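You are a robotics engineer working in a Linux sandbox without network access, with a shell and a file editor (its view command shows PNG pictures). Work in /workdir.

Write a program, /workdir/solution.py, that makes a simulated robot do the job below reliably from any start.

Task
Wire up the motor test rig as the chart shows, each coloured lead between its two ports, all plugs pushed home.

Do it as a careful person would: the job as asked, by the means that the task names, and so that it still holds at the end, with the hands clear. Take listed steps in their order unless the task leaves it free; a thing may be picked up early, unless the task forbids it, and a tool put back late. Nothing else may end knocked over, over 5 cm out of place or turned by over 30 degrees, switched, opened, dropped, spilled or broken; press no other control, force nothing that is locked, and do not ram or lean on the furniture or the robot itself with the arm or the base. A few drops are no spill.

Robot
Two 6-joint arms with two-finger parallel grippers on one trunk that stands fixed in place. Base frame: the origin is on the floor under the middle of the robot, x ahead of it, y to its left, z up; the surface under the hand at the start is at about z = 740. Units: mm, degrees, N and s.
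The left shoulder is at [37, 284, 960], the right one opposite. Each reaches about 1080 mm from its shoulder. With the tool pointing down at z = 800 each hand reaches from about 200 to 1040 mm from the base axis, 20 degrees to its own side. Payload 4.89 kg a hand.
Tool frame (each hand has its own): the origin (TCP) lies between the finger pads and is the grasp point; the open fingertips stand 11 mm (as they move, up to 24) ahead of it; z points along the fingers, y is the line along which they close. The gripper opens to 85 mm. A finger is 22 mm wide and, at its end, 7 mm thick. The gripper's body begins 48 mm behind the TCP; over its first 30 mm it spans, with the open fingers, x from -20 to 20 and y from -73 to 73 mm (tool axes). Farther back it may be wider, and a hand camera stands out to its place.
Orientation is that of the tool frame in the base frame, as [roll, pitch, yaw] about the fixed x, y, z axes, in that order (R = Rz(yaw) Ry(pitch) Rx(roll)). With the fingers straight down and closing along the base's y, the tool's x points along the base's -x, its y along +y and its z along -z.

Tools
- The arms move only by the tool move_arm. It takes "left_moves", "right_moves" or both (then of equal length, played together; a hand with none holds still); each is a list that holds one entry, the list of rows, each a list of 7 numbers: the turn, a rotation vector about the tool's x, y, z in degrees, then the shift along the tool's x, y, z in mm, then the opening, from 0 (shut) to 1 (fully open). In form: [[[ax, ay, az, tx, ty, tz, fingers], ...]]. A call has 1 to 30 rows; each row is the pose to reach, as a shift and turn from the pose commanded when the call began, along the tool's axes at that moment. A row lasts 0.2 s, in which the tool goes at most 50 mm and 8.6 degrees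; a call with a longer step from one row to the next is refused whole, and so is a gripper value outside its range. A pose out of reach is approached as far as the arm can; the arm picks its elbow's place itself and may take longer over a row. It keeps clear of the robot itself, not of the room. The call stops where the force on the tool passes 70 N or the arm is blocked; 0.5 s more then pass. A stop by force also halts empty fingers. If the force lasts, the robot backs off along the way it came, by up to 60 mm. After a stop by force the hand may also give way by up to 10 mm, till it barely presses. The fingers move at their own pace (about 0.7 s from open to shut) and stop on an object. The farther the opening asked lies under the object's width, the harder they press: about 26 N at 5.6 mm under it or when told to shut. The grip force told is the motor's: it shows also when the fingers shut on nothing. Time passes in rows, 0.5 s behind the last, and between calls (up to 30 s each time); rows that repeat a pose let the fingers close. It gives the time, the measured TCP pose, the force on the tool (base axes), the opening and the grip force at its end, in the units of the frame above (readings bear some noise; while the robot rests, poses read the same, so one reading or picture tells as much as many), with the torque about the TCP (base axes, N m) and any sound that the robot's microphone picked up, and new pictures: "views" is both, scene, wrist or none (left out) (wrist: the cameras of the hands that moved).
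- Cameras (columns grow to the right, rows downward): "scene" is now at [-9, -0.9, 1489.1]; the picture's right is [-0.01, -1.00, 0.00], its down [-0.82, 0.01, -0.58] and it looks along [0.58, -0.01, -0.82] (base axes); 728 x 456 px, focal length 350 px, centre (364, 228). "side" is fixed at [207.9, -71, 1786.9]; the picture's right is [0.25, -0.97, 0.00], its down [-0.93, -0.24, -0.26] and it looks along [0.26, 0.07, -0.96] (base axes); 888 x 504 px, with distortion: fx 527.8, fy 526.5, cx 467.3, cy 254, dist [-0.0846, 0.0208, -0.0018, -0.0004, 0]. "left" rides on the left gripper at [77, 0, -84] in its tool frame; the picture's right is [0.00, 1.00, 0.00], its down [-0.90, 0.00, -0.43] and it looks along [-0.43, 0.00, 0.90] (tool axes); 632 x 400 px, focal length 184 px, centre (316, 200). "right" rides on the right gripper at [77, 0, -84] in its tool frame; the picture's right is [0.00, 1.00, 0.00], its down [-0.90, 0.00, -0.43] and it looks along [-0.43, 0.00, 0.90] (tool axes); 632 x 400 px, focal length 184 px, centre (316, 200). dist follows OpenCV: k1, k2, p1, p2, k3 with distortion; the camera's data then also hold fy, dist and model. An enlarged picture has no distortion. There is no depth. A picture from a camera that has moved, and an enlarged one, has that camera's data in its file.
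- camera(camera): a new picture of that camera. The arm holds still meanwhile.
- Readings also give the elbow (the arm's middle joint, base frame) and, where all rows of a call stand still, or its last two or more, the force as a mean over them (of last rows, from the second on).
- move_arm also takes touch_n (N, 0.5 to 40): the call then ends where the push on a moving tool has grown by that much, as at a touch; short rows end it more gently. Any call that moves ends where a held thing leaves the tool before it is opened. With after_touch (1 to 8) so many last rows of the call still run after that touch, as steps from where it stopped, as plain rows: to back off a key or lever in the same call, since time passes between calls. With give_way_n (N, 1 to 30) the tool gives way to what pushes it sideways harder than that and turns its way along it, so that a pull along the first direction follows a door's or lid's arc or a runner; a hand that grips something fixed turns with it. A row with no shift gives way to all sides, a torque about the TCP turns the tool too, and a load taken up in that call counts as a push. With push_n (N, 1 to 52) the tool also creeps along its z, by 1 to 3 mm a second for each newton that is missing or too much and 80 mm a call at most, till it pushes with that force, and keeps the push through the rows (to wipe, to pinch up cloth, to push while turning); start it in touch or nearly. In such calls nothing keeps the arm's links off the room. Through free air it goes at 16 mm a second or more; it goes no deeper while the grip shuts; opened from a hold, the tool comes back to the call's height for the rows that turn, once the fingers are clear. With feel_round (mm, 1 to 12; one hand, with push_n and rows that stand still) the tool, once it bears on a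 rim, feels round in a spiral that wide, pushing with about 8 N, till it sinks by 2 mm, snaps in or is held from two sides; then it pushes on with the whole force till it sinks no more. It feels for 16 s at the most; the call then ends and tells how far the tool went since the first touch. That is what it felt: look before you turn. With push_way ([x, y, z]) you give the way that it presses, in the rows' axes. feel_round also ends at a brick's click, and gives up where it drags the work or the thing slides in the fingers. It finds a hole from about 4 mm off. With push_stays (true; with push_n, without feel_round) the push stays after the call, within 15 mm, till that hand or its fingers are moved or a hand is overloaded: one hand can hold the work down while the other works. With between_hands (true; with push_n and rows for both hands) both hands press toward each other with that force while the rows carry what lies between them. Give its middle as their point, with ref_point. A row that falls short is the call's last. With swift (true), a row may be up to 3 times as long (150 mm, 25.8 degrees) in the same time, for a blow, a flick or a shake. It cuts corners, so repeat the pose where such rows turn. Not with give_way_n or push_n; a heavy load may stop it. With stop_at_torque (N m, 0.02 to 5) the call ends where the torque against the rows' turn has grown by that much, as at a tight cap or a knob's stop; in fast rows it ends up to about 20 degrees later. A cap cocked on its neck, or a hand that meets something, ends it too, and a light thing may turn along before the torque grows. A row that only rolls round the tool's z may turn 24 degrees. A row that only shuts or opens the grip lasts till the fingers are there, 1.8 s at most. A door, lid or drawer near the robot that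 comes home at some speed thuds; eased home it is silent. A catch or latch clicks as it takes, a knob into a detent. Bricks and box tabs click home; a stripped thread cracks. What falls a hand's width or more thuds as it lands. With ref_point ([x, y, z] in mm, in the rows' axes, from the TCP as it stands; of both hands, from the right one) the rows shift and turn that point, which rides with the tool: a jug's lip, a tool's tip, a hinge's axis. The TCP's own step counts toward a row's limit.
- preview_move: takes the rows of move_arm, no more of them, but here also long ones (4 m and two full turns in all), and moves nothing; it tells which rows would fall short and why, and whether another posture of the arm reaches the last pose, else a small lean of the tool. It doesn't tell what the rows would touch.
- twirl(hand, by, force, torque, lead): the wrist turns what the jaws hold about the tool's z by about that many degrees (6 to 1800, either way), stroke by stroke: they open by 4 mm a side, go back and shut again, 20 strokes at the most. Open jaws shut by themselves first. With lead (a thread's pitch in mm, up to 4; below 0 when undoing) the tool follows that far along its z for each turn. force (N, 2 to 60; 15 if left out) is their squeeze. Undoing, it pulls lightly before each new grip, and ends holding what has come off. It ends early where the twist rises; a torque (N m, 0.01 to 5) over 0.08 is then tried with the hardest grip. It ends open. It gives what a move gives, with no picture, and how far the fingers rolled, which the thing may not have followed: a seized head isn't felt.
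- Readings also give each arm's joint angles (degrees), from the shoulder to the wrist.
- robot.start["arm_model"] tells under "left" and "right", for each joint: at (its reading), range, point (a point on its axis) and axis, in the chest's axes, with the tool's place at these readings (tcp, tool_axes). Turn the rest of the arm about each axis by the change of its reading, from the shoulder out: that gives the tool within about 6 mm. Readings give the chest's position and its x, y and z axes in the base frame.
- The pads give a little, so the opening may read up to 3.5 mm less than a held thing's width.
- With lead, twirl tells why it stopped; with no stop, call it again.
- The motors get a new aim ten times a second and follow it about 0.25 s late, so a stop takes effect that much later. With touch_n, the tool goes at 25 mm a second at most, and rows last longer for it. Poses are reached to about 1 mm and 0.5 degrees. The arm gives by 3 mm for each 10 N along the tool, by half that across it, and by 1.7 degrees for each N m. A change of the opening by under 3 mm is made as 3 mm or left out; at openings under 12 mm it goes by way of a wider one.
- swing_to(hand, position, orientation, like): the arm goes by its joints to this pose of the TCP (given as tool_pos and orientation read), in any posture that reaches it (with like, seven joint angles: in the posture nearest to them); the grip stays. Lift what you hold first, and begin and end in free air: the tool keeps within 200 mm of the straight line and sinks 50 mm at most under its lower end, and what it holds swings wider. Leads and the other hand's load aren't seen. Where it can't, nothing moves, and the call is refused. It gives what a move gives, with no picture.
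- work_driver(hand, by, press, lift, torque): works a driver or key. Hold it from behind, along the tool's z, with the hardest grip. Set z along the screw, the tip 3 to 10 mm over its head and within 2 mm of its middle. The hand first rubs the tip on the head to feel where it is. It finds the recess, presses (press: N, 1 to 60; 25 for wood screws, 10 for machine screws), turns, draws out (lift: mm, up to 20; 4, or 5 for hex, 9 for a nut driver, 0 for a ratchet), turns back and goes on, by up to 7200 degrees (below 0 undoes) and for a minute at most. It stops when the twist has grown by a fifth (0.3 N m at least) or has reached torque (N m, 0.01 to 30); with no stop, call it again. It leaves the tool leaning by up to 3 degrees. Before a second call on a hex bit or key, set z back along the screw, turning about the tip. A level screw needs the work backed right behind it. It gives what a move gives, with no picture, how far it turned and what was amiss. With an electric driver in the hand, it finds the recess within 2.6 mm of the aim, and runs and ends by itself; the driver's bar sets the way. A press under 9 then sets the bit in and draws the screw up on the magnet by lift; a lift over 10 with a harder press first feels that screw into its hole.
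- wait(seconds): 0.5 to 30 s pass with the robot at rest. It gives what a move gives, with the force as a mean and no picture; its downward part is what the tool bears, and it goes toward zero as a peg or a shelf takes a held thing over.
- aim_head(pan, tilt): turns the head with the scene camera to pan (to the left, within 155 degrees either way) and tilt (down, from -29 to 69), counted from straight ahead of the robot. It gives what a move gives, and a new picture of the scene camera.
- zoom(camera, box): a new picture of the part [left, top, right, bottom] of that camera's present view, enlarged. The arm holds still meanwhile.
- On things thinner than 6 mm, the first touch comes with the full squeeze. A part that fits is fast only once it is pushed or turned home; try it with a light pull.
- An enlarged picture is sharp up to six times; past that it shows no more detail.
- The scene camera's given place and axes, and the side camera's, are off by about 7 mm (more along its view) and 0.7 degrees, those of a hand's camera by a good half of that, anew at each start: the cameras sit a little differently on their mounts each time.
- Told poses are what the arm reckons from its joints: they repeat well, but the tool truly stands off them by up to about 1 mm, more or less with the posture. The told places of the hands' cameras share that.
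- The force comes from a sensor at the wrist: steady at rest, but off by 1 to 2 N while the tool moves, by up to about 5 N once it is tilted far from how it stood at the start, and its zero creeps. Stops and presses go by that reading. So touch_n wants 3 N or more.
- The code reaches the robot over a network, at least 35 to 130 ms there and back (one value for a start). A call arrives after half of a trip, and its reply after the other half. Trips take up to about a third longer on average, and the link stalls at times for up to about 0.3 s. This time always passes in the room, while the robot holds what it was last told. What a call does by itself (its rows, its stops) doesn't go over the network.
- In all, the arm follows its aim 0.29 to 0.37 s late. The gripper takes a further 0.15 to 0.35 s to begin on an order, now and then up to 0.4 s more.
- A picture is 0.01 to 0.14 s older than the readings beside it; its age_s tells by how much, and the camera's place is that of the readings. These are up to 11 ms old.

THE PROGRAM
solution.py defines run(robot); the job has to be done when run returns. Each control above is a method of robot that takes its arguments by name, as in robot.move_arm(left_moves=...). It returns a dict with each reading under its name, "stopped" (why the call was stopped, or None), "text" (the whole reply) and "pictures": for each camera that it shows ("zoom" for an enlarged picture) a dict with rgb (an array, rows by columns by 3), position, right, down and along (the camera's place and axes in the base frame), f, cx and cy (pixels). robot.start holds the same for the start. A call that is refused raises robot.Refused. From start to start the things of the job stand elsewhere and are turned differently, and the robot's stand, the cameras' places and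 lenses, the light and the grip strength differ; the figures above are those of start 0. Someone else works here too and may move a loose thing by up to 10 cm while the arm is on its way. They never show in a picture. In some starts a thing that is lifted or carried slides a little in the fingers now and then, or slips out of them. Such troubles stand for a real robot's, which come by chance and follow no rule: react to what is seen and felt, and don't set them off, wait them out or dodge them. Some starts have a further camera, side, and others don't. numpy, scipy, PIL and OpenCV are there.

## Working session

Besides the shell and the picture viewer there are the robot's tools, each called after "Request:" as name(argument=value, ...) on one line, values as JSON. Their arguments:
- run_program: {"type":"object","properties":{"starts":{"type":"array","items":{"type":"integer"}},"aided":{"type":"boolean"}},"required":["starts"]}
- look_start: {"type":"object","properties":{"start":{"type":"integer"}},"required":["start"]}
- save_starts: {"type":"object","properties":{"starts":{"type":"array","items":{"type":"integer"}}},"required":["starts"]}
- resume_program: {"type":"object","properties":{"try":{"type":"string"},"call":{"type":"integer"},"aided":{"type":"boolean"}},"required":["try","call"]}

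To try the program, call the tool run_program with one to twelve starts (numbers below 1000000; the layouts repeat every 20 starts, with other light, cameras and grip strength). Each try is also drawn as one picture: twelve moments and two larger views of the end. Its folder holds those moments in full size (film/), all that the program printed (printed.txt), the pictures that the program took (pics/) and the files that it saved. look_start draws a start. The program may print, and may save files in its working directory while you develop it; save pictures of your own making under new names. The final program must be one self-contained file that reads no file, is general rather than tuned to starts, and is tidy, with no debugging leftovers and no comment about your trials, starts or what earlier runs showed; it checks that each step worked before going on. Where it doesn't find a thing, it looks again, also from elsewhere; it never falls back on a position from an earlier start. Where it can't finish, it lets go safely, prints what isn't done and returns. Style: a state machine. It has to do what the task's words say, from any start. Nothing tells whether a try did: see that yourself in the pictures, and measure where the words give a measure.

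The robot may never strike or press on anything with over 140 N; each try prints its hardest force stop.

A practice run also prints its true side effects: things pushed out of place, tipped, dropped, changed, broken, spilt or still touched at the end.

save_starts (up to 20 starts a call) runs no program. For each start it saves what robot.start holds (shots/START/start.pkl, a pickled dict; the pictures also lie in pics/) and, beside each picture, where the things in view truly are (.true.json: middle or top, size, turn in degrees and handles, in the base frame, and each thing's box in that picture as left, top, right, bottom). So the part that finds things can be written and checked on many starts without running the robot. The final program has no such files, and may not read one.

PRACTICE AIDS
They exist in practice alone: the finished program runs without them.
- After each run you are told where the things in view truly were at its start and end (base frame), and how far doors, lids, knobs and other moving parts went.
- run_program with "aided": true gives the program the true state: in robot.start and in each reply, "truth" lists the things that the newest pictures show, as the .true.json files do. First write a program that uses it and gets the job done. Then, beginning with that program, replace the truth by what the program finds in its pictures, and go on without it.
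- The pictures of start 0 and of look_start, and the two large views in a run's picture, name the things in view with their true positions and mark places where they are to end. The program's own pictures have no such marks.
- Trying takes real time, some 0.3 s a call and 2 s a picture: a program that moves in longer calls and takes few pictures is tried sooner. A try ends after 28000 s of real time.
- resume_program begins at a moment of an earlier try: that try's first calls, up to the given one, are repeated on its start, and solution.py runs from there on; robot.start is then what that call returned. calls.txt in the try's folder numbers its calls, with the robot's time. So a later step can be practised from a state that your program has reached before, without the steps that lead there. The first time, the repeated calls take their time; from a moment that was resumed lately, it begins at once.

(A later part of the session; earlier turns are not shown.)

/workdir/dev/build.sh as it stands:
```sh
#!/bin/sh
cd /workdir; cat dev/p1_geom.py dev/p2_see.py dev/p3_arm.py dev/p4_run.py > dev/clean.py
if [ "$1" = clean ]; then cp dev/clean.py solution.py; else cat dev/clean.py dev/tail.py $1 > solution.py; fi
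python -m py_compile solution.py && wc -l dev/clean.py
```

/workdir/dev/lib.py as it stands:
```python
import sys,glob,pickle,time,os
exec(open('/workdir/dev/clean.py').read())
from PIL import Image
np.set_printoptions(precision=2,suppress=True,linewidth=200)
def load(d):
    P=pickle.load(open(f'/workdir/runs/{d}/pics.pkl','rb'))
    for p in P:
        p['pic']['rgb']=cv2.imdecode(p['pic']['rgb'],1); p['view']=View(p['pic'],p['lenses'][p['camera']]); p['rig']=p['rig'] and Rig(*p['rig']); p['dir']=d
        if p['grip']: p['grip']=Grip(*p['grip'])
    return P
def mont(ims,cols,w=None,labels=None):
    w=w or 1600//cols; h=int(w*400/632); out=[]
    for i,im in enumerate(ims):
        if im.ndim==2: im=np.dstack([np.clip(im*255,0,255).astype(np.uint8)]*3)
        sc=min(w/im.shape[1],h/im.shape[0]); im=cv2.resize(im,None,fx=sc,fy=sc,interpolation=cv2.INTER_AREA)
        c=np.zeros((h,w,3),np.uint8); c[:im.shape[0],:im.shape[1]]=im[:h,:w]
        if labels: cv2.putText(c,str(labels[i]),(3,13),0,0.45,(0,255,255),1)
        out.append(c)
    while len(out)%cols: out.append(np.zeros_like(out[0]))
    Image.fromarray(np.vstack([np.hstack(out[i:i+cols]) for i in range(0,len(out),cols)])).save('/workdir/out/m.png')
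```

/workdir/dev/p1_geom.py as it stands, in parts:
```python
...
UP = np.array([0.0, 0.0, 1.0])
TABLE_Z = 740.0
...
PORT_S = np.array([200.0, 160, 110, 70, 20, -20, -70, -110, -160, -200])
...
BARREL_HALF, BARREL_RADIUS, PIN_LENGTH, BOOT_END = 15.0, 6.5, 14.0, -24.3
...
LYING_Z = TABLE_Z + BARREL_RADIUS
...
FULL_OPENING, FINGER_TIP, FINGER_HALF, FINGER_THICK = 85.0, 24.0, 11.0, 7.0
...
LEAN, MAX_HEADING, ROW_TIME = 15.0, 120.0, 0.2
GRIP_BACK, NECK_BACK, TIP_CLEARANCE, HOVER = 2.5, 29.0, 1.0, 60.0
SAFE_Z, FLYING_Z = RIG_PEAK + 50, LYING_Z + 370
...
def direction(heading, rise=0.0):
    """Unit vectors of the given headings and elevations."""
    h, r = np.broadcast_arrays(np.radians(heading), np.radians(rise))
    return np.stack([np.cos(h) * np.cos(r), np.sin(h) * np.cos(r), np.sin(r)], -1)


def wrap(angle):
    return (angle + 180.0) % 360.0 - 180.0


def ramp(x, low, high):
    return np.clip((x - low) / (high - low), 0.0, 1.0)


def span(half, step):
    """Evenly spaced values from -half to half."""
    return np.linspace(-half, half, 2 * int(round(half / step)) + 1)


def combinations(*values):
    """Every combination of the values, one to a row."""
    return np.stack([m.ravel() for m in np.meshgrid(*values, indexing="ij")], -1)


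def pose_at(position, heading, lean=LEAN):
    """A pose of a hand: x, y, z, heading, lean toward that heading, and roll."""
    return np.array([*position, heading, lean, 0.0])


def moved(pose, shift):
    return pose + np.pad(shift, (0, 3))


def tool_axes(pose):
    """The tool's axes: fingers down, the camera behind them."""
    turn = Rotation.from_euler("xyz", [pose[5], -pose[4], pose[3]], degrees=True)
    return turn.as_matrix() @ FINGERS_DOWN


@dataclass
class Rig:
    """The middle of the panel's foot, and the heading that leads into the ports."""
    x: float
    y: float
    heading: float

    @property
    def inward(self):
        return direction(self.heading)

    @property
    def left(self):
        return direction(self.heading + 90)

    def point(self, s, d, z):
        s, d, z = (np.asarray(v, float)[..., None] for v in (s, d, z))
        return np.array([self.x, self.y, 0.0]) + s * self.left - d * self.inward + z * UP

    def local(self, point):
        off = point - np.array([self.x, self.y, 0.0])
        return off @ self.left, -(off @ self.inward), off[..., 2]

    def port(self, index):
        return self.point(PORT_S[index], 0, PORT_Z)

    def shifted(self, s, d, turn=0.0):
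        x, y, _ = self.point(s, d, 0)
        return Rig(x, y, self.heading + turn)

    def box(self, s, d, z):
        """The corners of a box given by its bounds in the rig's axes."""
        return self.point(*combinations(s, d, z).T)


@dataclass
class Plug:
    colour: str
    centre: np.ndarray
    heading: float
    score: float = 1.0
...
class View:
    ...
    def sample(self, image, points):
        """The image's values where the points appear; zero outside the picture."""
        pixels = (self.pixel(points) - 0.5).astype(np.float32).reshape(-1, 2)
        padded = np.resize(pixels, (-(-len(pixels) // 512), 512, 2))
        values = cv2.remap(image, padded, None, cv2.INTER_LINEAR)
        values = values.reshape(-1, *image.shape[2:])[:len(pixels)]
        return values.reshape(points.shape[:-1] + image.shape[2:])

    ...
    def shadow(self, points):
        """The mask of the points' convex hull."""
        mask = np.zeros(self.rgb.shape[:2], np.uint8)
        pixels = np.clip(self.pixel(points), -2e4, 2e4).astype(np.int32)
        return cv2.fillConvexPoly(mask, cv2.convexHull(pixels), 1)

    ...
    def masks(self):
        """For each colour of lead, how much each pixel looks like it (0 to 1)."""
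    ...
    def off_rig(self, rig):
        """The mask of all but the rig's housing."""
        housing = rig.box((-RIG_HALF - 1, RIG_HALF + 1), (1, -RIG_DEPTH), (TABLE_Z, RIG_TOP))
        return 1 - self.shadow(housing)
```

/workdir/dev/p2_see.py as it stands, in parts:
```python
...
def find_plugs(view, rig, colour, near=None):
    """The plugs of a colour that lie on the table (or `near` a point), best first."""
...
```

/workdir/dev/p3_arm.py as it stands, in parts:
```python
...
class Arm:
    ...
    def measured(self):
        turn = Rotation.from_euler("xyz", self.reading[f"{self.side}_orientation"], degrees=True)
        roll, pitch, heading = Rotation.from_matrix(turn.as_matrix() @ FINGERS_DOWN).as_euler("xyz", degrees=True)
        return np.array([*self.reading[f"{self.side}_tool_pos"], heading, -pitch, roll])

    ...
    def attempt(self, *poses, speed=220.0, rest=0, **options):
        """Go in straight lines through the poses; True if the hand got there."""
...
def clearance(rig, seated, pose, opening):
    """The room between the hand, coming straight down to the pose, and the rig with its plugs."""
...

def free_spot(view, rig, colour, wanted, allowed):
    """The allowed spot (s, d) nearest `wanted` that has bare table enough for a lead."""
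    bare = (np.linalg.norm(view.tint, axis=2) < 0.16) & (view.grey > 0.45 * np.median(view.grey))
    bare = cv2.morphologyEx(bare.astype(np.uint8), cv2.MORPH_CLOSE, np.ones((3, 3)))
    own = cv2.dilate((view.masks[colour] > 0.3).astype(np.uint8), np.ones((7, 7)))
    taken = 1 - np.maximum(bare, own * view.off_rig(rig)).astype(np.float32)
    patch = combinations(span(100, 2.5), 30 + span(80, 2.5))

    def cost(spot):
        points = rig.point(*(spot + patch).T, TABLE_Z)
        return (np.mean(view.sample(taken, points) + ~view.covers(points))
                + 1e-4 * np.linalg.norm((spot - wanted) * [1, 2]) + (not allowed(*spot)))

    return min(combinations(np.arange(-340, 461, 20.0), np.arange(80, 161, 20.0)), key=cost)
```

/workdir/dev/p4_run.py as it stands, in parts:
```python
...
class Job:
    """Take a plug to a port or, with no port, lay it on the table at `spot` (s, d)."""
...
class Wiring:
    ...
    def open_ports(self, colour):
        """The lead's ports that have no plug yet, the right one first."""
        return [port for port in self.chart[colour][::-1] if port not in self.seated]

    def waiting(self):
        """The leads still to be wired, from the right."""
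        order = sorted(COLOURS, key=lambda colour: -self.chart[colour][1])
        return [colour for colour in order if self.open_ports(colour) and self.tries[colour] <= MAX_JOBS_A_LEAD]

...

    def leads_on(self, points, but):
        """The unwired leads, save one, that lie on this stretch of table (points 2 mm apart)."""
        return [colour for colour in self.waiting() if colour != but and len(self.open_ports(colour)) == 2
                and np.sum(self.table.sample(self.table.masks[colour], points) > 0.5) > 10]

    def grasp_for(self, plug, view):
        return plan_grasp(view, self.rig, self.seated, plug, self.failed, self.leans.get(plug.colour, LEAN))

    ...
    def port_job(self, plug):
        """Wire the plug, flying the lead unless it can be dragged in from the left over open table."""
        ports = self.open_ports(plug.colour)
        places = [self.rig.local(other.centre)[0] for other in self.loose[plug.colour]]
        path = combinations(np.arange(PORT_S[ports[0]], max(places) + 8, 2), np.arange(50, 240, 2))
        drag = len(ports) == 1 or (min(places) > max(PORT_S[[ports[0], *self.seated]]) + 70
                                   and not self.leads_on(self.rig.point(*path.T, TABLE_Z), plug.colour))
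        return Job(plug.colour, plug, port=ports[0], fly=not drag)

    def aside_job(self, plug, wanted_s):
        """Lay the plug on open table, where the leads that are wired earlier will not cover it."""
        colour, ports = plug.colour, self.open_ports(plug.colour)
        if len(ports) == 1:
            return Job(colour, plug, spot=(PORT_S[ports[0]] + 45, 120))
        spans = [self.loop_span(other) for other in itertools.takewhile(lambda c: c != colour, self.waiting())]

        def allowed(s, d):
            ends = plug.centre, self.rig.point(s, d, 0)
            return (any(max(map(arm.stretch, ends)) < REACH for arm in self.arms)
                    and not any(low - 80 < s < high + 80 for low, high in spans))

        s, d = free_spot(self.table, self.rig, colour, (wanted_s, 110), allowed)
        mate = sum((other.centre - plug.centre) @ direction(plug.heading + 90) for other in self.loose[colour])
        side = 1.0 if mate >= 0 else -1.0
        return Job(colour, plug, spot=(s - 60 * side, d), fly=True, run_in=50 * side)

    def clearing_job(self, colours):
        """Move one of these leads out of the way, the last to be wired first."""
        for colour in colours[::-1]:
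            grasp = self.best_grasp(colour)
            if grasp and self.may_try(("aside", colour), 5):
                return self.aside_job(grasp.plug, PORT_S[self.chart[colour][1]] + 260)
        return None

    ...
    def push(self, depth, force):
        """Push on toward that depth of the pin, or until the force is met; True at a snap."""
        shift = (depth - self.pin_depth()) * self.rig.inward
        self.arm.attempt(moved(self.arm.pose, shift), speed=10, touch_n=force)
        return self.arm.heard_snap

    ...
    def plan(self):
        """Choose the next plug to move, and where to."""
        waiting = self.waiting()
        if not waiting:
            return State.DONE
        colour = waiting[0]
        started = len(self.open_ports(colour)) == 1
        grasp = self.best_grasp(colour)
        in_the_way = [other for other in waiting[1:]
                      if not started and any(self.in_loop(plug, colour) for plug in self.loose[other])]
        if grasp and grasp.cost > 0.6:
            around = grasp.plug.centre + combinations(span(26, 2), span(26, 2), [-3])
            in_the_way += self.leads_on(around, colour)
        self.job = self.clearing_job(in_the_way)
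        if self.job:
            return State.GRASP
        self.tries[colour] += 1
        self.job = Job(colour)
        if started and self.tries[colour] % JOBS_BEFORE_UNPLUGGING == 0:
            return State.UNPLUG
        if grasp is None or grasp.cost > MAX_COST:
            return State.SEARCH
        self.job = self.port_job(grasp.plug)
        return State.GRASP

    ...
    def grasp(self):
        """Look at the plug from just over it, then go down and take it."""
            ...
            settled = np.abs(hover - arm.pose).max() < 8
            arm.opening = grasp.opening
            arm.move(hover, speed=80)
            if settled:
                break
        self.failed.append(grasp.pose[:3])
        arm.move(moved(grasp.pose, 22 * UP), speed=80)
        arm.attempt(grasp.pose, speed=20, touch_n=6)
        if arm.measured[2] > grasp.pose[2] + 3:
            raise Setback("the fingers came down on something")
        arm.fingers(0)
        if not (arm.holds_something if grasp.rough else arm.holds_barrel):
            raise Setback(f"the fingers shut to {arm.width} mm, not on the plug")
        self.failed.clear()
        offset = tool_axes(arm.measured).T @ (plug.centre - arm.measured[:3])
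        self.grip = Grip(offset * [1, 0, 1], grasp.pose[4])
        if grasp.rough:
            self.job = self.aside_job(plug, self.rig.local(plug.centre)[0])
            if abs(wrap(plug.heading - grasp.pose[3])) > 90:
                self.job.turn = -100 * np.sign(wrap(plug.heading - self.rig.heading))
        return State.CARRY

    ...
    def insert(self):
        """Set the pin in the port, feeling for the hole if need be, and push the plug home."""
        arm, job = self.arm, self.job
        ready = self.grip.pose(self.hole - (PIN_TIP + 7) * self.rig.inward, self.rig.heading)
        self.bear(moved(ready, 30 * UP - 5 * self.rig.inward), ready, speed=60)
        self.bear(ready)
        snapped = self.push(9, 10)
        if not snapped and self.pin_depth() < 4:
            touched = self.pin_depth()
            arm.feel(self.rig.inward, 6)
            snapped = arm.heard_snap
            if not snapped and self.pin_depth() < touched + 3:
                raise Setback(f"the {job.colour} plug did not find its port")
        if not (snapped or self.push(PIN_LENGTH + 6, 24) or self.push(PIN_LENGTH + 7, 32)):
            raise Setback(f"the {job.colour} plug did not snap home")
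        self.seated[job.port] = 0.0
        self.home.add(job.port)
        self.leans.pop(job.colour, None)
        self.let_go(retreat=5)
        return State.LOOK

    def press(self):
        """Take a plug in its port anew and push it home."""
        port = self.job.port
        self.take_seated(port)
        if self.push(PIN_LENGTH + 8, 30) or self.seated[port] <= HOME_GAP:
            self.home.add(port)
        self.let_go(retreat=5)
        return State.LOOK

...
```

```bash
cd /workdir && cat > dev/ed.py <<'EOF'
def sub(p,a,b):
    s=open(p).read(); assert s.count(a)>=1,(p,a); open(p,'w').write(s.replace(a,b))
def between(p,a,b,new):
    s=open(p).read(); i=s.index(a); j=s.index(b,i); open(p,'w').write(s[:i]+new+s[j:])
P1,P2,P3,P4=('/workdir/dev/p1_geom.py','/workdir/dev/p2_see.py','/workdir/dev/p3_arm.py','/workdir/dev/p4_run.py')
EOF
python - <<'EOF'
exec(open('dev/ed.py').read())
sub(P1,"GRIP_BACK, NECK_BACK, TIP_CLEARANCE, HOVER = 2.5, 29.0, 1.0, 60.0","GRIP_BACK, TIP_CLEARANCE, HOVER = 2.5, 1.0, 60.0")
between(P3,"@dataclass\nclass Grasp:","def free_spot",'''@dataclass
class Grasp:
    """A rough grasp, by the neck, by the pin or from the front, only serves to lay the plug out better."""
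    plug: Plug
    pose: np.ndarray
    opening: float
    rough: bool
    cost: float


# Where to pinch: (along the plug, turn of the hand, opening, cost).
HOLDS = ((-GRIP_BACK, 0, 26, 0.0), (-29, 0, 20, 1.2), (28, 0, 20, 1.3), (0, 180, 26, 2.0))
# How to set the jaws there: (more opening, shift aside, skew, cost).
JAWS = ((0, 0, 0, 0.0), (-6, 0, 0, 0.08), (-3, 2.5, 0, 0.08), (-3, -2.5, 0, 0.08),
        (2, 0, 12, 0.15), (2, 0, -12, 0.15), (6, 0, 24, 0.3), (6, 0, -24, 0.3))


def plan_grasp(view, rig, seated, plug, failed, least_lean):
    """The way to take a lying plug that keeps the fingers clearest of all else, or None."""
    frame = np.array([plug.axis, direction(plug.heading + 90), UP])
    own = (view.shadow(plug.centre + combinations((-16, 16), (-7.5, 7.5), (-5, 6)) @ frame)
           | view.shadow(plug.centre + combinations((-46, 31), (-4.5, 4.5), (-5, 4)) @ frame))
    clutter = (np.max(list(view.masks.values()), 0) * view.off_rig(rig) * (1 - own)).astype(np.float32)
    grasps = []
    for hold, jaws, lean in itertools.product(HOLDS, JAWS, {least_lean, max(least_lean, 27.0)}):
        (along, turn, opening, hold_cost), (wider, aside, skew, jaw_cost) = hold, jaws
        opening += wider
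        heading = wrap(plug.heading + turn + skew)
        pinch = plug.centre + np.array([along, aside, 0]) @ frame
        axes = tool_axes(pose_at(pinch, heading, lean))
        lowest = FINGER_TIP * axes[2, 2] - FINGER_HALF * abs(axes[2, 0])
        rise = TABLE_Z + TIP_CLEARANCE - lowest - LYING_Z
        pose = pose_at(pinch + axes[:, 2] * rise / axes[2, 2], heading, lean)
        room = clearance(rig, seated, pose, opening)
        if room < 3 or abs(heading) > MAX_HEADING:
            continue
        swept = combinations(span(FINGER_HALF + 1, 1.5), span(opening / 2 + FINGER_THICK + 0.5, 1), [0])
        crowded = view.sample(clutter, pinch + swept @ np.array([direction(heading), direction(heading + 90), UP]))
        under_fingers = crowded[np.abs(swept[:, 1]) > opening / 2].mean()
        cost = (hold_cost + jaw_cost + 0.2 * (lean > least_lean) + 0.06 * max(8 - room, 0)
                + 5 * crowded.mean() + 1.2 * ramp(under_fingers, 0.02, 0.16)
                + sum(0.7 for place in failed if np.linalg.norm(place - pose[:3]) < 12))
        grasps.append(Grasp(plug, pose, opening, hold_cost > 0, cost))
    return min(grasps, key=lambda grasp: grasp.cost, default=None)


''')
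between(P4,"    def leads_on(self","    def grasp_for",'''    def covered(self, colour, points):
        """Which of the points on the table the lead lies on."""
        return self.table.sample(self.table.masks[colour], points) > 0.5

    def leads_on(self, points, where, but):
        """The unwired leads, save one, that lie on the chosen ones of these points (2 mm apart)."""
        return [colour for colour in self.waiting() if colour != but and len(self.open_ports(colour)) == 2
                and np.sum(self.covered(colour, points) & where) > 10]

''')
between(P4,"        path = combinations(np.arange(PORT_S","    def aside_job",'''        table = self.rig.point(np.arange(max(places) + 150, PORT_S[ports[0]] - 150, -2)[None],
                               np.arange(50, 260, 2)[:, None], TABLE_Z)
        swept = np.logical_or.accumulate(self.covered(plug.colour, table), axis=1)
        swept &= self.rig.local(table)[0] > PORT_S[ports[0]]
        drag = min(places) > max(PORT_S[[ports[0], *self.seated]]) + 70 and not self.leads_on(table, swept, plug.colour)
        return Job(plug.colour, plug, port=ports[0], fly=not drag)

''')
sub(P4,'''        ports = self.open_ports(plug.colour)
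        places = [''','''        ports = self.open_ports(plug.colour)
        if len(ports) == 1:
            return Job(plug.colour, plug, port=ports[0])
        places = [''')
between(P4,"        table = self.rig.point(np.arange(max(places)","        return Job(plug.colour, plug, port=ports[0], fly=not drag)",'''        if min(places) < max(PORT_S[[ports[0], *self.seated]]) + 70:
            return Job(plug.colour, plug, port=ports[0], fly=True)
        table = self.rig.point(np.arange(max(places) + 150, PORT_S[ports[0]], -2)[None],
                               np.arange(50, 260, 2)[:, None], TABLE_Z)
        swept = np.logical_or.accumulate(self.covered(plug.colour, table), axis=1)
''')
sub(P4,"fly=not drag)","fly=bool(self.leads_on(table, swept, plug.colour)))")
sub(P4,"self.leads_on(around, colour)","self.leads_on(around, True, colour)")
sub(P4,"def aside_job(self, plug, wanted_s):","def aside_job(self, plug, wanted_s, run_in):")
sub(P4,"run_in=50 * side)","run_in=run_in * side)")
sub(P4,"PORT_S[self.chart[colour][1]] + 260)","PORT_S[self.chart[colour][1]] + 260, run_in=60)")
sub(P4,"self.job = self.aside_job(plug, self.rig.local(plug.centre)[0])","self.job = self.aside_job(plug, self.rig.local(plug.centre)[0], run_in=110)")
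sub(P4,'''        if arm.measured[2] > grasp.pose[2] + 3:
''','''        if arm.measured[2] > grasp.pose[2] + 3:
            if clearance(self.rig, self.seated, arm.pose, arm.opening + 26) > 3:
                arm.opening += 26       # a finger that opens on a thing rolls it out of the way
                arm.attempt(moved(arm.pose, -3 * UP), speed=5, touch_n=10)
''')
sub(P4,"self.push(PIN_LENGTH + 7, 32)","self.push(PIN_LENGTH + 13, 30)")
sub(P4,"self.push(PIN_LENGTH + 8, 30)","self.push(PIN_LENGTH + 13, 30)")
EOF
dev/build.sh; python - <<'EOF'
exec(open('/workdir/dev/lib.py').read())
for d,ns in (('014_start15',(100,110,120,130)),('014_start19',(189,199,209,215)),('012_start1',(177,199,209)),('013_start6',(107,119,144,171))):
    for p in load(d):
        if p['n'] in ns and p['state']=='grasp':
            c=p['pose'][:3]; v=p['view']
            for pl in find_plugs(v,p['rig'],p['colour'],near=c)[:2]:
                g=plan_grasp(v,p['rig'],p['seated'],pl,[],15.)
                if g: print(d,p['n'],round(pl.score,2),'along %.0f'%((g.pose[:3]-pl.centre)@pl.axis+5.5),g.opening,round(g.pose[3]-pl.heading),g.pose[4],round(g.cost,2))
EOF
```

```text
1215 dev/clean.py
014_start15 100 0.98 along -3 23 0 15.0 0.44
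014_start15 100 0.95 along 28 22 -12 15.0 1.45
014_start15 110 0.94 along 28 26 -24 15.0 1.6
014_start15 110 0.93 along -3 23 0 15.0 0.15
014_start15 120 0.94 along 28 26 -24 15.0 1.6
014_start15 120 0.9 along -3 23 0 15.0 0.09
014_start15 130 0.95 along 28 26 -24 15.0 1.6
014_start15 130 0.95 along -3 23 0 15.0 0.09
014_start19 189 0.9 along 28 20 0 15.0 1.3
014_start19 189 0.89 along 28 20 0 15.0 1.3
014_start19 199 0.93 along 28 20 0 15.0 1.3
014_start19 199 0.93 along 28 20 0 15.0 1.3
014_start19 209 0.92 along 28 20 0 15.0 1.3
014_start19 209 0.88 along 28 20 0 15.0 1.3
014_start19 215 0.96 along 28 20 0 15.0 1.47
014_start19 215 0.93 along 28 22 12 15.0 1.7
012_start1 177 0.91 along 28 20 0 15.0 1.3
012_start1 199 1.0 along -29 20 0 15.0 1.25
012_start1 199 0.99 along -29 20 0 15.0 1.2
012_start1 209 0.99 along -29 20 0 15.0 1.2
012_start1 209 0.88 along -29 20 0 15.0 1.21
013_start6 107 0.9 along 28 20 0 15.0 1.3
013_start6 119 0.95 along 28 20 0 15.0 1.3
013_start6 144 0.86 along 28 20 0 15.0 1.3
013_start6 171 0.89 along -3 23 0 15.0 0.63
```

```bash
cd /workdir && ls && wc -l dev/p*.py dev/tail.py solution.py
```

```text
__pycache__
dev
out
pics
runs
shots
solution.py
start0
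   254 dev/p1_geom.py
   265 dev/p2_see.py
   183 dev/p3_arm.py
   513 dev/p4_run.py
    64 dev/tail.py
  1279 solution.py
  2558 total
```

```bash
cd /workdir && cat dev/p1_geom.py dev/p2_see.py
```

```text
"""Wires the motor test rig as its chart shows.

The head camera finds the rig, reads the chart and maps the leads.  The leads
are wired from the rig's right end to its left, one plug at a time, each drawn
in from the left so that its second plug trails on open table.  The hand
cameras guide every grasp and every plug to its port.  Units: mm, degrees, N.
"""
import itertools
from collections import Counter
from dataclasses import dataclass
from enum import Enum, auto
from functools import cached_property

import cv2
import numpy as np
from scipy.optimize import least_squares
from scipy.spatial.transform import Rotation

UP = np.array([0.0, 0.0, 1.0])
TABLE_Z = 740.0
COLOURS = ("red", "green", "blue", "yellow", "white")

# The chart's inks against its paper: the logarithms of red and of blue over green.
INKS = {"red": (1.22, -0.06), "green": (-1.0, -0.62), "blue": (-0.65, 0.69), "yellow": (0.18, -1.68)}

# The rig.  Its own axes: s along the panel to the left, d out of the panel.
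RIG_HALF, RIG_DEPTH, RIG_TOP, RIG_PEAK = 230.0, 110.0, TABLE_Z + 105, TABLE_Z + 180
PORT_S = np.array([200.0, 160, 110, 70, 20, -20, -70, -110, -160, -200])
PORT_Z, PORT_RADIUS = TABLE_Z + 42, 8.0

# A plug, measured along its axis from the middle of its barrel.
BARREL_HALF, BARREL_RADIUS, PIN_LENGTH, BOOT_END = 15.0, 6.5, 14.0, -24.3
PIN_TIP = BARREL_HALF + PIN_LENGTH
LYING_Z = TABLE_Z + BARREL_RADIUS

# The hands.
FULL_OPENING, FINGER_TIP, FINGER_HALF, FINGER_THICK = 85.0, 24.0, 11.0, 7.0
HAND_CAMERA = np.array([77.0, 0.0, -84.0])
FINGERS_DOWN = np.diag([-1.0, 1.0, -1.0])
LEAN, MAX_HEADING, ROW_TIME = 15.0, 120.0, 0.2
GRIP_BACK, TIP_CLEARANCE, HOVER = 2.5, 1.0, 60.0
SAFE_Z, FLYING_Z = RIG_PEAK + 50, LYING_Z + 370
REACH, FLYING_REACH = 860.0, 800.0

HOME_GAP, MAX_COST, JOBS_BEFORE_UNPLUGGING = 2.0, 3.0, 8
HEAD_ANGLES = ((0, 50), (0, 44), (15, 48), (-15, 48))
MAX_SURVEYS, MAX_JOBS_A_LEAD, MAX_PRESSES, MAX_SETBACKS = 6, 24, 4, 60


# ---------------------------------------------------------------- geometry

def unit(v):
    return v / np.linalg.norm(v, axis=-1, keepdims=True)


def direction(heading, rise=0.0):
    """Unit vectors of the given headings and elevations."""
    h, r = np.broadcast_arrays(np.radians(heading), np.radians(rise))
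    return np.stack([np.cos(h) * np.cos(r), np.sin(h) * np.cos(r), np.sin(r)], -1)


def wrap(angle):
    return (angle + 180.0) % 360.0 - 180.0


def ramp(x, low, high):
    return np.clip((x - low) / (high - low), 0.0, 1.0)


def span(half, step):
    """Evenly spaced values from -half to half."""
    return np.linspace(-half, half, 2 * int(round(half / step)) + 1)


def combinations(*values):
    """Every combination of the values, one to a row."""
    return np.stack([m.ravel() for m in np.meshgrid(*values, indexing="ij")], -1)


def pose_at(position, heading, lean=LEAN):
    """A pose of a hand: x, y, z, heading, lean toward that heading, and roll."""
    return np.array([*position, heading, lean, 0.0])


def moved(pose, shift):
    return pose + np.pad(shift, (0, 3))


def tool_axes(pose):
    """The tool's axes: fingers down, the camera behind them."""
    turn = Rotation.from_euler("xyz", [pose[5], -pose[4], pose[3]], degrees=True)
    return turn.as_matrix() @ FINGERS_DOWN


@dataclass
class Rig:
    """The middle of the panel's foot, and the heading that leads into the ports."""
    x: float
    y: float
    heading: float

    @property
    def inward(self):
        return direction(self.heading)

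    @property
    def left(self):
        return direction(self.heading + 90)

    def point(self, s, d, z):
        s, d, z = (np.asarray(v, float)[..., None] for v in (s, d, z))
        return np.array([self.x, self.y, 0.0]) + s * self.left - d * self.inward + z * UP

    def local(self, point):
        off = point - np.array([self.x, self.y, 0.0])
        return off @ self.left, -(off @ self.inward), off[..., 2]

    def port(self, index):
        return self.point(PORT_S[index], 0, PORT_Z)

    def shifted(self, s, d, turn=0.0):
        x, y, _ = self.point(s, d, 0)
        return Rig(x, y, self.heading + turn)

    def box(self, s, d, z):
        """The corners of a box given by its bounds in the rig's axes."""
        return self.point(*combinations(s, d, z).T)


@dataclass
class Plug:
    colour: str
    centre: np.ndarray
    heading: float
    score: float = 1.0

    @property
    def axis(self):
        return direction(self.heading)


@dataclass
class Grip:
    """A held plug: its middle in tool axes, and the hand's lean at which it lies level."""
    offset: np.ndarray
    lean: float

    def centre(self, pose):
        return pose[:3] + tool_axes(pose) @ self.offset

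    def pose(self, centre, heading):
        pose = pose_at(centre, heading, self.lean)
        return moved(pose, -tool_axes(pose) @ self.offset)


class View:
    """A picture, with its camera's told place put right by `lens` (shift, turn)."""

    def __init__(self, picture, lens):
        self.picture = picture
        self.rgb = picture["rgb"]
        self.focal = picture["f"]
        self.middle = np.array([picture["cx"], picture["cy"]])
        told = np.stack([picture["right"], picture["down"], picture["along"]], 1)
        self.eye = picture["position"] + told @ lens[:3]
        self.axes = told @ Rotation.from_rotvec(lens[3:], degrees=True).as_matrix()

    def pixel(self, points):
        seen = (points - self.eye) @ self.axes
        return self.middle + self.focal * seen[..., :2] / np.maximum(seen[..., 2:], 1.0)

    def sample(self, image, points):
        """The image's values where the points appear; zero outside the picture."""
        pixels = (self.pixel(points) - 0.5).astype(np.float32).reshape(-1, 2)
        padded = np.resize(pixels, (-(-len(pixels) // 512), 512, 2))
        values = cv2.remap(image, padded, None, cv2.INTER_LINEAR)
        values = values.reshape(-1, *image.shape[2:])[:len(pixels)]
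        return values.reshape(points.shape[:-1] + image.shape[2:])

    def covers(self, points):
        pixels = self.pixel(points)
        return np.all((pixels > 0) & (pixels < self.rgb.shape[1::-1]), -1)

    def frame(self, points):
        """The zoom box that holds the points."""
        size = np.array(self.rgb.shape[1::-1], float)
        pixels = self.pixel(points)
        low, high = pixels.min(0), pixels.max(0)
        extent = size * np.clip(np.max((high - low) / size), 1 / 6, 0.98)
        corner = np.clip((low + high - extent) / 2, 0, size - extent)
        return [int(v) for v in (*corner, *(corner + extent))]

    def shadow(self, points):
        """The mask of the points' convex hull."""
        mask = np.zeros(self.rgb.shape[:2], np.uint8)
        pixels = np.clip(self.pixel(points), -2e4, 2e4).astype(np.int32)
        return cv2.fillConvexPoly(mask, cv2.convexHull(pixels), 1)

    @cached_property
    def light(self):
        """Logarithm of red, green and blue."""
        return np.log(cv2.GaussianBlur(self.rgb.astype(np.float32), (0, 0), 0.8) + 4)

    @cached_property
    def grey(self):
        return self.rgb.astype(np.float32).mean(2)

    @cached_property
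    def tint(self):
        """Red and blue against green, counted from the wooden table's."""
        tint = self.light[..., ::2] - self.light[..., 1:2]
        wood = np.array([0.19, -0.16], np.float32)
        for reach in (0.18, 0.1):
            near = np.linalg.norm(tint[::3, ::3] - wood, axis=2) < reach
            if near.mean() > 0.02:
                wood = np.median(tint[::3, ::3][near], 0)
        return tint - wood

    @cached_property
    def shine(self):
        """How much brighter in blue each pixel is than the table round it."""
        blue = self.light[..., 2]
        wood = (np.linalg.norm(self.tint, axis=2) < 0.09) & (self.grey > 20)
        small = lambda image: cv2.resize(image.astype(np.float32), None, fx=0.125, fy=0.125,
                                         interpolation=cv2.INTER_AREA)
        blur = lambda image: (cv2.GaussianBlur(image, (0, 0), 1.5)
                              + 0.05 * cv2.GaussianBlur(image, (0, 0), 6) + 1e-3 * image.mean())
        table = blur(small(blue * wood)) / (blur(small(wood)) + 1e-9)
        return blue - cv2.resize(table, blue.shape[::-1])

    @cached_property
    def neutral(self):
        return ramp(np.linalg.norm(self.tint - (-0.14, 0.13), axis=2), 0.3, 0.2)

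    @cached_property
    def masks(self):
        """For each colour of lead, how much each pixel looks like it (0 to 1)."""
        red, blue = self.tint[..., 0], self.tint[..., 1]
        glare = ramp(self.rgb, 200.0, 250.0)
        blown = glare[..., 1] ** 2 * ramp(blue, 0.03, -0.05) * ramp(red, -0.04, -0.1)
        masks = {
            "red": ramp(red * (1 + glare[..., 0]), 0.25, 0.55) * ramp(blue, -0.35, -0.15),
            "green": ramp(red, -0.25, -0.55) * ramp(blue, 0.1, -0.05),
            "blue": ramp(blue, 0.3, 0.55) * ramp(red, -0.15, -0.35),
            "yellow": np.maximum(ramp(blue, -0.4, -0.8), blown) * ramp(np.abs(red), 0.4, 0.25),
            "white": ramp(self.shine, 0.15, 0.45) * self.neutral,
        }
        return {colour: mask.astype(np.float32) for colour, mask in masks.items()}

    def off_rig(self, rig):
        """The mask of all but the rig's housing."""
        housing = rig.box((-RIG_HALF - 1, RIG_HALF + 1), (1, -RIG_DEPTH), (TABLE_Z, RIG_TOP))
        return 1 - self.shadow(housing)


# ---------------------------------------------------------------- seeing the rig

def disc_match(image, step, margin=3.5):
    """How well each pixel of a flat view, `step` mm a pixel, centres a dark port."""
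    offsets = span(PORT_RADIUS + margin, step)
    disc = ramp(np.hypot(*np.meshgrid(offsets, offsets)), PORT_RADIUS - 0.7, PORT_RADIUS + 0.7)
    match = cv2.matchTemplate(image, disc.astype(np.float32), cv2.TM_CCOEFF_NORMED)
    return np.pad(match, len(offsets) // 2)


def find_port_row(view, around, reach, turn):
    """The rig whose ten ports best explain the dark spots near `around`, or None."""
    step = 2.0
    s, d = span(reach[0] + RIG_HALF, step), span(reach[1], step)
    offsets = np.round(PORT_S / step).astype(int)
    best, rig = 0.5, None
    for change in span(turn, 1.0):
        trial = around.shifted(0, 0, change)
        flat = view.sample(view.grey, trial.point(s[None], d[:, None], PORT_Z))
        dark = cv2.blur(flat, (13, 13)) > 1.2 * cv2.blur(flat, (5, 5)) + 1
        match = cv2.dilate(disc_match(flat, step) * dark, np.ones((3, 5)))
        total = np.mean([np.roll(match, -offset, 1) for offset in offsets], 0)
        total[:, np.abs(s) > reach[0]] = 0
        row, column = np.unravel_index(total.argmax(), total.shape)
        if total[row, column] > best:
            best, rig = total[row, column], trial.shifted(s[column], d[row])
    return rig


def spot_ports(view, rig, ports, reach):
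    """Where on the panel's plane the open ports appear: {port: point}."""
    step = 0.25
    offsets = span(reach + PORT_RADIUS + 3.5, step)
    found = {}
    for port in ports:
        patch = rig.point(PORT_S[port] + offsets[None], 0, PORT_Z + offsets[:, None])
        if not view.covers(patch[len(offsets) // 2, len(offsets) // 2]):
            continue
        match = cv2.GaussianBlur(disc_match(view.sample(view.grey, patch), step), (0, 0), 1)
        row, column = np.unravel_index(match.argmax(), match.shape)
        disc = patch[row, column] + 11 * np.array([UP, -UP, rig.left, -rig.left])
        inside = max(abs(offsets[row]), abs(offsets[column])) < reach - 0.6
        if match[row, column] > 0.72 and inside and view.covers(disc).all():
            found[port] = patch[row, column]
    return found


def adjust(sightings, lenses, rig, spread, move_rig=True):
    """Fit the cameras' mounting errors, and the rig, to sightings of its ports.

    A sighting is (camera, picture, ports, pixels).  Gives the lenses, the rig
    and the misfit in mm."""
    cameras = sorted({sighting[0] for sighting in sightings})

    def unpack(x):
        return (dict(lenses, **dict(zip(cameras, x[3:].reshape(-1, 6)))),
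                rig.shifted(*x[:3]) if move_rig else rig)

    def misfits(x):
        fitted, placed = unpack(x)
        errors = []
        for camera, picture, ports, pixels in sightings:
            view, points = View(picture, fitted[camera]), placed.port(ports)
            scale = (points - view.eye) @ view.axes[:, 2:] / view.focal
            errors.append(((view.pixel(points) - pixels) * scale).ravel())
        return np.concatenate(errors)

    prior = np.concatenate([[300.0, 300.0, 30.0], np.tile(np.repeat(spread, 3), len(cameras))])
    fit = least_squares(lambda x: np.concatenate([misfits(x) / 0.5, x / prior]),
                        np.zeros(len(prior)), loss="soft_l1", f_scale=2.0)
    return (*unpack(fit.x), float(np.sqrt(np.mean(misfits(fit.x) ** 2))))


def lettering(view, rig, margin=(0, 0)):
    """The panel's lettered band seen from the front, at 1 mm a pixel."""
    s, z = span(RIG_HALF - 6 + margin[0], 1), span(22 + margin[1], 1)
    return view.sample(view.grey, rig.point(s[None], 0, PORT_Z + 34 + z[:, None]))


def match_lettering(view, rig, band, margin):
    """The rig shifted so that its lettering lies on `band`, and how well it then does."""
    match = cv2.matchTemplate(lettering(view, rig, margin), band, cv2.TM_CCOEFF_NORMED)
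    row, column = np.unravel_index(match.argmax(), match.shape)
    level = rig.point(0, 0, PORT_Z + 34)
    ray = level + (column - margin[0]) * rig.left + (row - margin[1]) * UP - view.eye
    x, y, _ = view.eye + ray * (level[2] - view.eye[2]) / ray[2]
    return float(match[row, column]), Rig(x, y, rig.heading)


def follow_rig(view, rig, band):
    """The rig as it stands now: the same one if it has not moved, None if it is not seen."""
    def gap(other):
        return np.linalg.norm(other.port([0, -1]) - rig.port([0, -1]), axis=1).max()

    def best(trials, margin):
        return max((match_lettering(view, trial, band, margin) for trial in trials),
                   key=lambda result: result[0])

    score, found = match_lettering(view, rig, band, (4, 4))
    if score > 0.75 and gap(found) < 1.5:
        return rig
    score, found = best((rig.shifted(0, d, turn) for d in span(120, 20) for turn in span(30, 1.5)),
                        (130, 14))
    for turns in (span(1.5, 0.5), span(0.4, 0.1)):
        score, found = best((found.shifted(0, 0, turn) for turn in turns), (5, 5))
    if score < 0.5:
        return None
    return rig if gap(found) < 2.0 else found


# ---------------------------------------------------------------- reading the chart

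def ring(image, centre, radius):
    turn = np.radians(np.arange(0, 360, 15))
    x, y = (np.round(centre[k] + radius * f(turn)).astype(int) for k, f in enumerate((np.cos, np.sin)))
    return image[np.clip(y, 0, image.shape[0] - 1), np.clip(x, 0, image.shape[1] - 1)]


def read_chart(view, rig):
    """{colour: (left port, right port)} from the chart's row of dots, or None."""
    plane = rig.point(-span(420, 1)[None], -200, TABLE_Z + 200 - span(170, 1)[:, None])
    grey, tint = view.sample(view.grey, plane), view.sample(view.tint, plane)
    tint -= np.median(tint[grey >= np.percentile(grey, 88)], 0)
    paper = np.linalg.norm(tint, axis=2) < 0.13
    dots = []
    for colour, ink in INKS.items():
        painted = np.linalg.norm(tint - ink, axis=2) < 0.55 * np.linalg.norm(ink)
        depth = cv2.distanceTransform(painted.astype(np.uint8), cv2.DIST_L2, 5)
        depth = cv2.GaussianBlur(depth, (0, 0), 2)
        rows, columns = np.nonzero((depth == cv2.dilate(depth, np.ones((21, 21)))) & (depth > 2))
        peaks = [(depth[y, x], x, y) for x, y in zip(columns, rows)
                 if ring(paper, (x, y), 16).mean() > 0.45]
        if len(peaks) < 2:
            return None
        dots += [(x, y, colour) for _, x, y in sorted(peaks)[-2:]]
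    dots.sort()
    places = np.array([dot[:2] for dot in dots], float)

    def white_dot(centre):
        inside = np.median(ring(grey, centre, 2))
        rim = np.min([ring(grey, centre, radius) for radius in range(5, 14)], 0)
        return ring(paper, centre, 2).mean() > 0.5 and np.mean(rim < 0.9 * inside) > 0.5

    readings = []
    for white in itertools.combinations(range(len(PORT_S)), 2):
        ports = [port for port in range(len(PORT_S)) if port not in white]
        curve = np.polyfit(PORT_S[ports], places, 2)
        row = np.vander(PORT_S, 3) @ curve
        misfit = np.abs(row[ports] - places).max()
        if misfit < 3.5 and all(white_dot(row[port]) for port in white):
            readings.append((misfit, white, ports))
    if not readings:
        return None
    _, white, ports = min(readings)
    chart = {colour: tuple(port for port, dot in zip(ports, dots) if dot[2] == colour)
             for colour in INKS}
    return dict(chart, white=white)


# ---------------------------------------------------------------- seeing plugs

def rim(place, radius, angles):
    """Rows of (place along the axis, radius, angle round the rim from its foremost point)."""
    return combinations(np.atleast_1d(place), [radius], angles)


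SIDES = (-90, 90)
FRONT_RIM = rim(BARREL_HALF, BARREL_RADIUS, span(75, 18.75))
BOOT = np.concatenate([rim(-21.5, 3.15, SIDES), rim(BOOT_END, 2.8, (-115, -90, 90, 115)),
                       rim((-28, -31), 1.9, SIDES)])
OUTLINE = np.concatenate([FRONT_RIM, rim(span(12, 6), BARREL_RADIUS, SIDES), BOOT,
                          rim(-BARREL_HALF, BARREL_RADIUS, (-128, -116, -104, 104, 116, 128))])
CREASES = (rim(-BARREL_HALF, BARREL_RADIUS, span(54, 13.5)), rim(BOOT_END, 2.8, span(125, 25)))


def steps_across(view, image, edge, centres, axes, gaps):
    """The image just inside a plug's edge less the image just outside: [gap, point, plug]."""
    sight = unit(centres - view.eye)
    across = unit(np.cross(axes, sight))
    slant = np.sum(axes * sight, -1, keepdims=True)
    foremost = np.cross(axes, across) * np.where(slant < 0, -1, 1)
    place, radius, angle = edge.T[:, :, None, None]
    cos, sin = np.cos(np.radians(angle)), np.sin(np.radians(angle))
    points = centres + place * axes + radius * (sin * across + cos * foremost)
    out = unit(cos * unit(axes - slant * sight) + (np.abs(slant) + 1e-3) * sin * across)
    return np.array([view.sample(image, points - gap * out) - view.sample(image, points + gap * out)
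                     for gap in gaps])


def outline_score(view, mask, centres, axes, gaps):
    return steps_across(view, mask, OUTLINE, centres, axes, gaps).mean((0, 1))


def fit_plug(view, mask, plug, reach, turn):
    """The lying plug within `reach` and `turn` of `plug` that best fits the mask."""
    stages = ((reach, 2.0, turn, 12.0, (1.8,)), (3.0, 0.75, 9.0, 3.0, (0.8, 1.6)),
              (0.75, 0.25, 2.0, 1.0, (0.4, 0.9, 1.6)))
    for half, step, half_turn, turn_step, gaps in stages:
        trials = combinations(span(half, step), span(half, step), span(half_turn, turn_step))
        centres, headings = plug.centre + trials * [1, 1, 0], plug.heading + trials[:, 2]
        best = outline_score(view, mask, centres, direction(headings), gaps).argmax()
        plug = Plug(plug.colour, centres[best], wrap(headings[best]))
    plug.score = float(outline_score(view, mask, plug.centre[None], plug.axis[None], (1.8,))[0])
    return plug


def find_plugs(view, rig, colour, near=None):
    """The plugs of a colour that lie on the table (or `near` a point), best first."""
    if near is None:
        area = rig.point(span(600, 1.5)[None], 100 + span(260, 1.5)[:, None], LYING_Z)
    else:
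        area = near * [1, 1, 0] + LYING_Z * UP + np.stack(
            [*np.meshgrid(span(75, 1.5), span(75, 1.5)), np.zeros((101, 101))], -1)
    mask = view.masks[colour] * view.off_rig(rig)
    flat = view.sample(mask, area)
    bulk = cv2.GaussianBlur(flat, (0, 0), 2.5) - cv2.blur(flat, (27, 27))
    peaks = (bulk == cv2.dilate(bulk, np.ones((7, 7)))) & (bulk > 0.33)
    spots = area[peaks][np.argsort(-bulk[peaks])[:6]]
    fits = [fit_plug(view, mask, Plug(colour, spot, 0.0), 10.0, 180.0) for spot in spots]
    plugs = []
    for plug in sorted(fits, key=lambda plug: -plug.score):
        if plug.score > 0.62 and all(np.linalg.norm(plug.centre - other.centre) > 11.5
                                     for other in plugs):
            plugs.append(plug)
    return plugs


def fit_held(view, colour, pose, grip):
    """The grip that best explains the plug seen between the fingers, and its score."""
    axes = tool_axes(pose)
    level = pose[4] - grip.lean
    frame = np.array([direction(pose[3], level), axes[:, 1], direction(pose[3], level + 90)])
    # Shaded by the hand, a white plug is no brighter than the table, only paler.
    paint = view.tint @ np.float32([-9, 8.5]) if colour == "white" else view.masks[colour]
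    seeds = np.zeros((1, 3))
    for ranges, gaps in ((((9, 0.5), (2, 0.5), (24, 1.0)), (0.4, 0.8)),
                         (((0.4, 0.2), (0.2, 0.2), (0.5, 0.5)), (0.25, 0.5))):
        trials = (seeds[:, None] + combinations(*(span(*limits) for limits in ranges))).reshape(-1, 3)
        along, aside, pitch = trials.T
        raised = BARREL_HALF * np.abs(np.sin(np.radians(pitch)))
        centres = grip.centre(pose) + np.stack([along, aside, raised], 1) @ frame
        pins = direction(pose[3], level + pitch)
        parts = [np.clip(steps_across(view, paint, edge, centres, pins, gaps), -1, 1)
                 for edge in (FRONT_RIM, BOOT)]
        parts += [np.tanh(4 * np.linalg.norm(steps_across(view, view.light, edge, centres, pins, gaps), axis=-1))
                  for edge in CREASES]
        scores = np.mean([part.mean((0, 1)) for part in parts], 0)
        seeds = trials[np.argsort(scores)[-200:]]
    best = scores.argmax()
    return Grip(axes.T @ (centres[best] - pose[:3]), grip.lean - pitch[best]), float(scores[best])


def fit_seated(view, rig, port, colour):
    """How far a plug of the colour stands out from being home in the port, and the score."""
    mask = view.masks[colour]
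    if colour == "white":
        panel = rig.point(PORT_S[port] + span(24, 1)[None], 0, PORT_Z - 18 + span(12, 1)[:, None])
        blue = view.light[..., 2] - np.median(view.sample(view.light, panel)[..., 2])
        mask = (ramp(blue, 0.05, 0.25) * view.neutral).astype(np.float32)
    aside, gap = combinations(span(2.5, 0.5), 6 + span(9, 0.25)).T
    centres = rig.point(PORT_S[port] + aside, BARREL_HALF + gap, PORT_Z)
    axes = np.tile(rig.inward, (len(gap), 1))
    best = outline_score(view, mask, centres, axes, (0.5, 1.0, 1.6)).argmax()
    return float(gap[best]), float(outline_score(view, mask, centres[[best]], axes[:1], (1.6,))[0])
```

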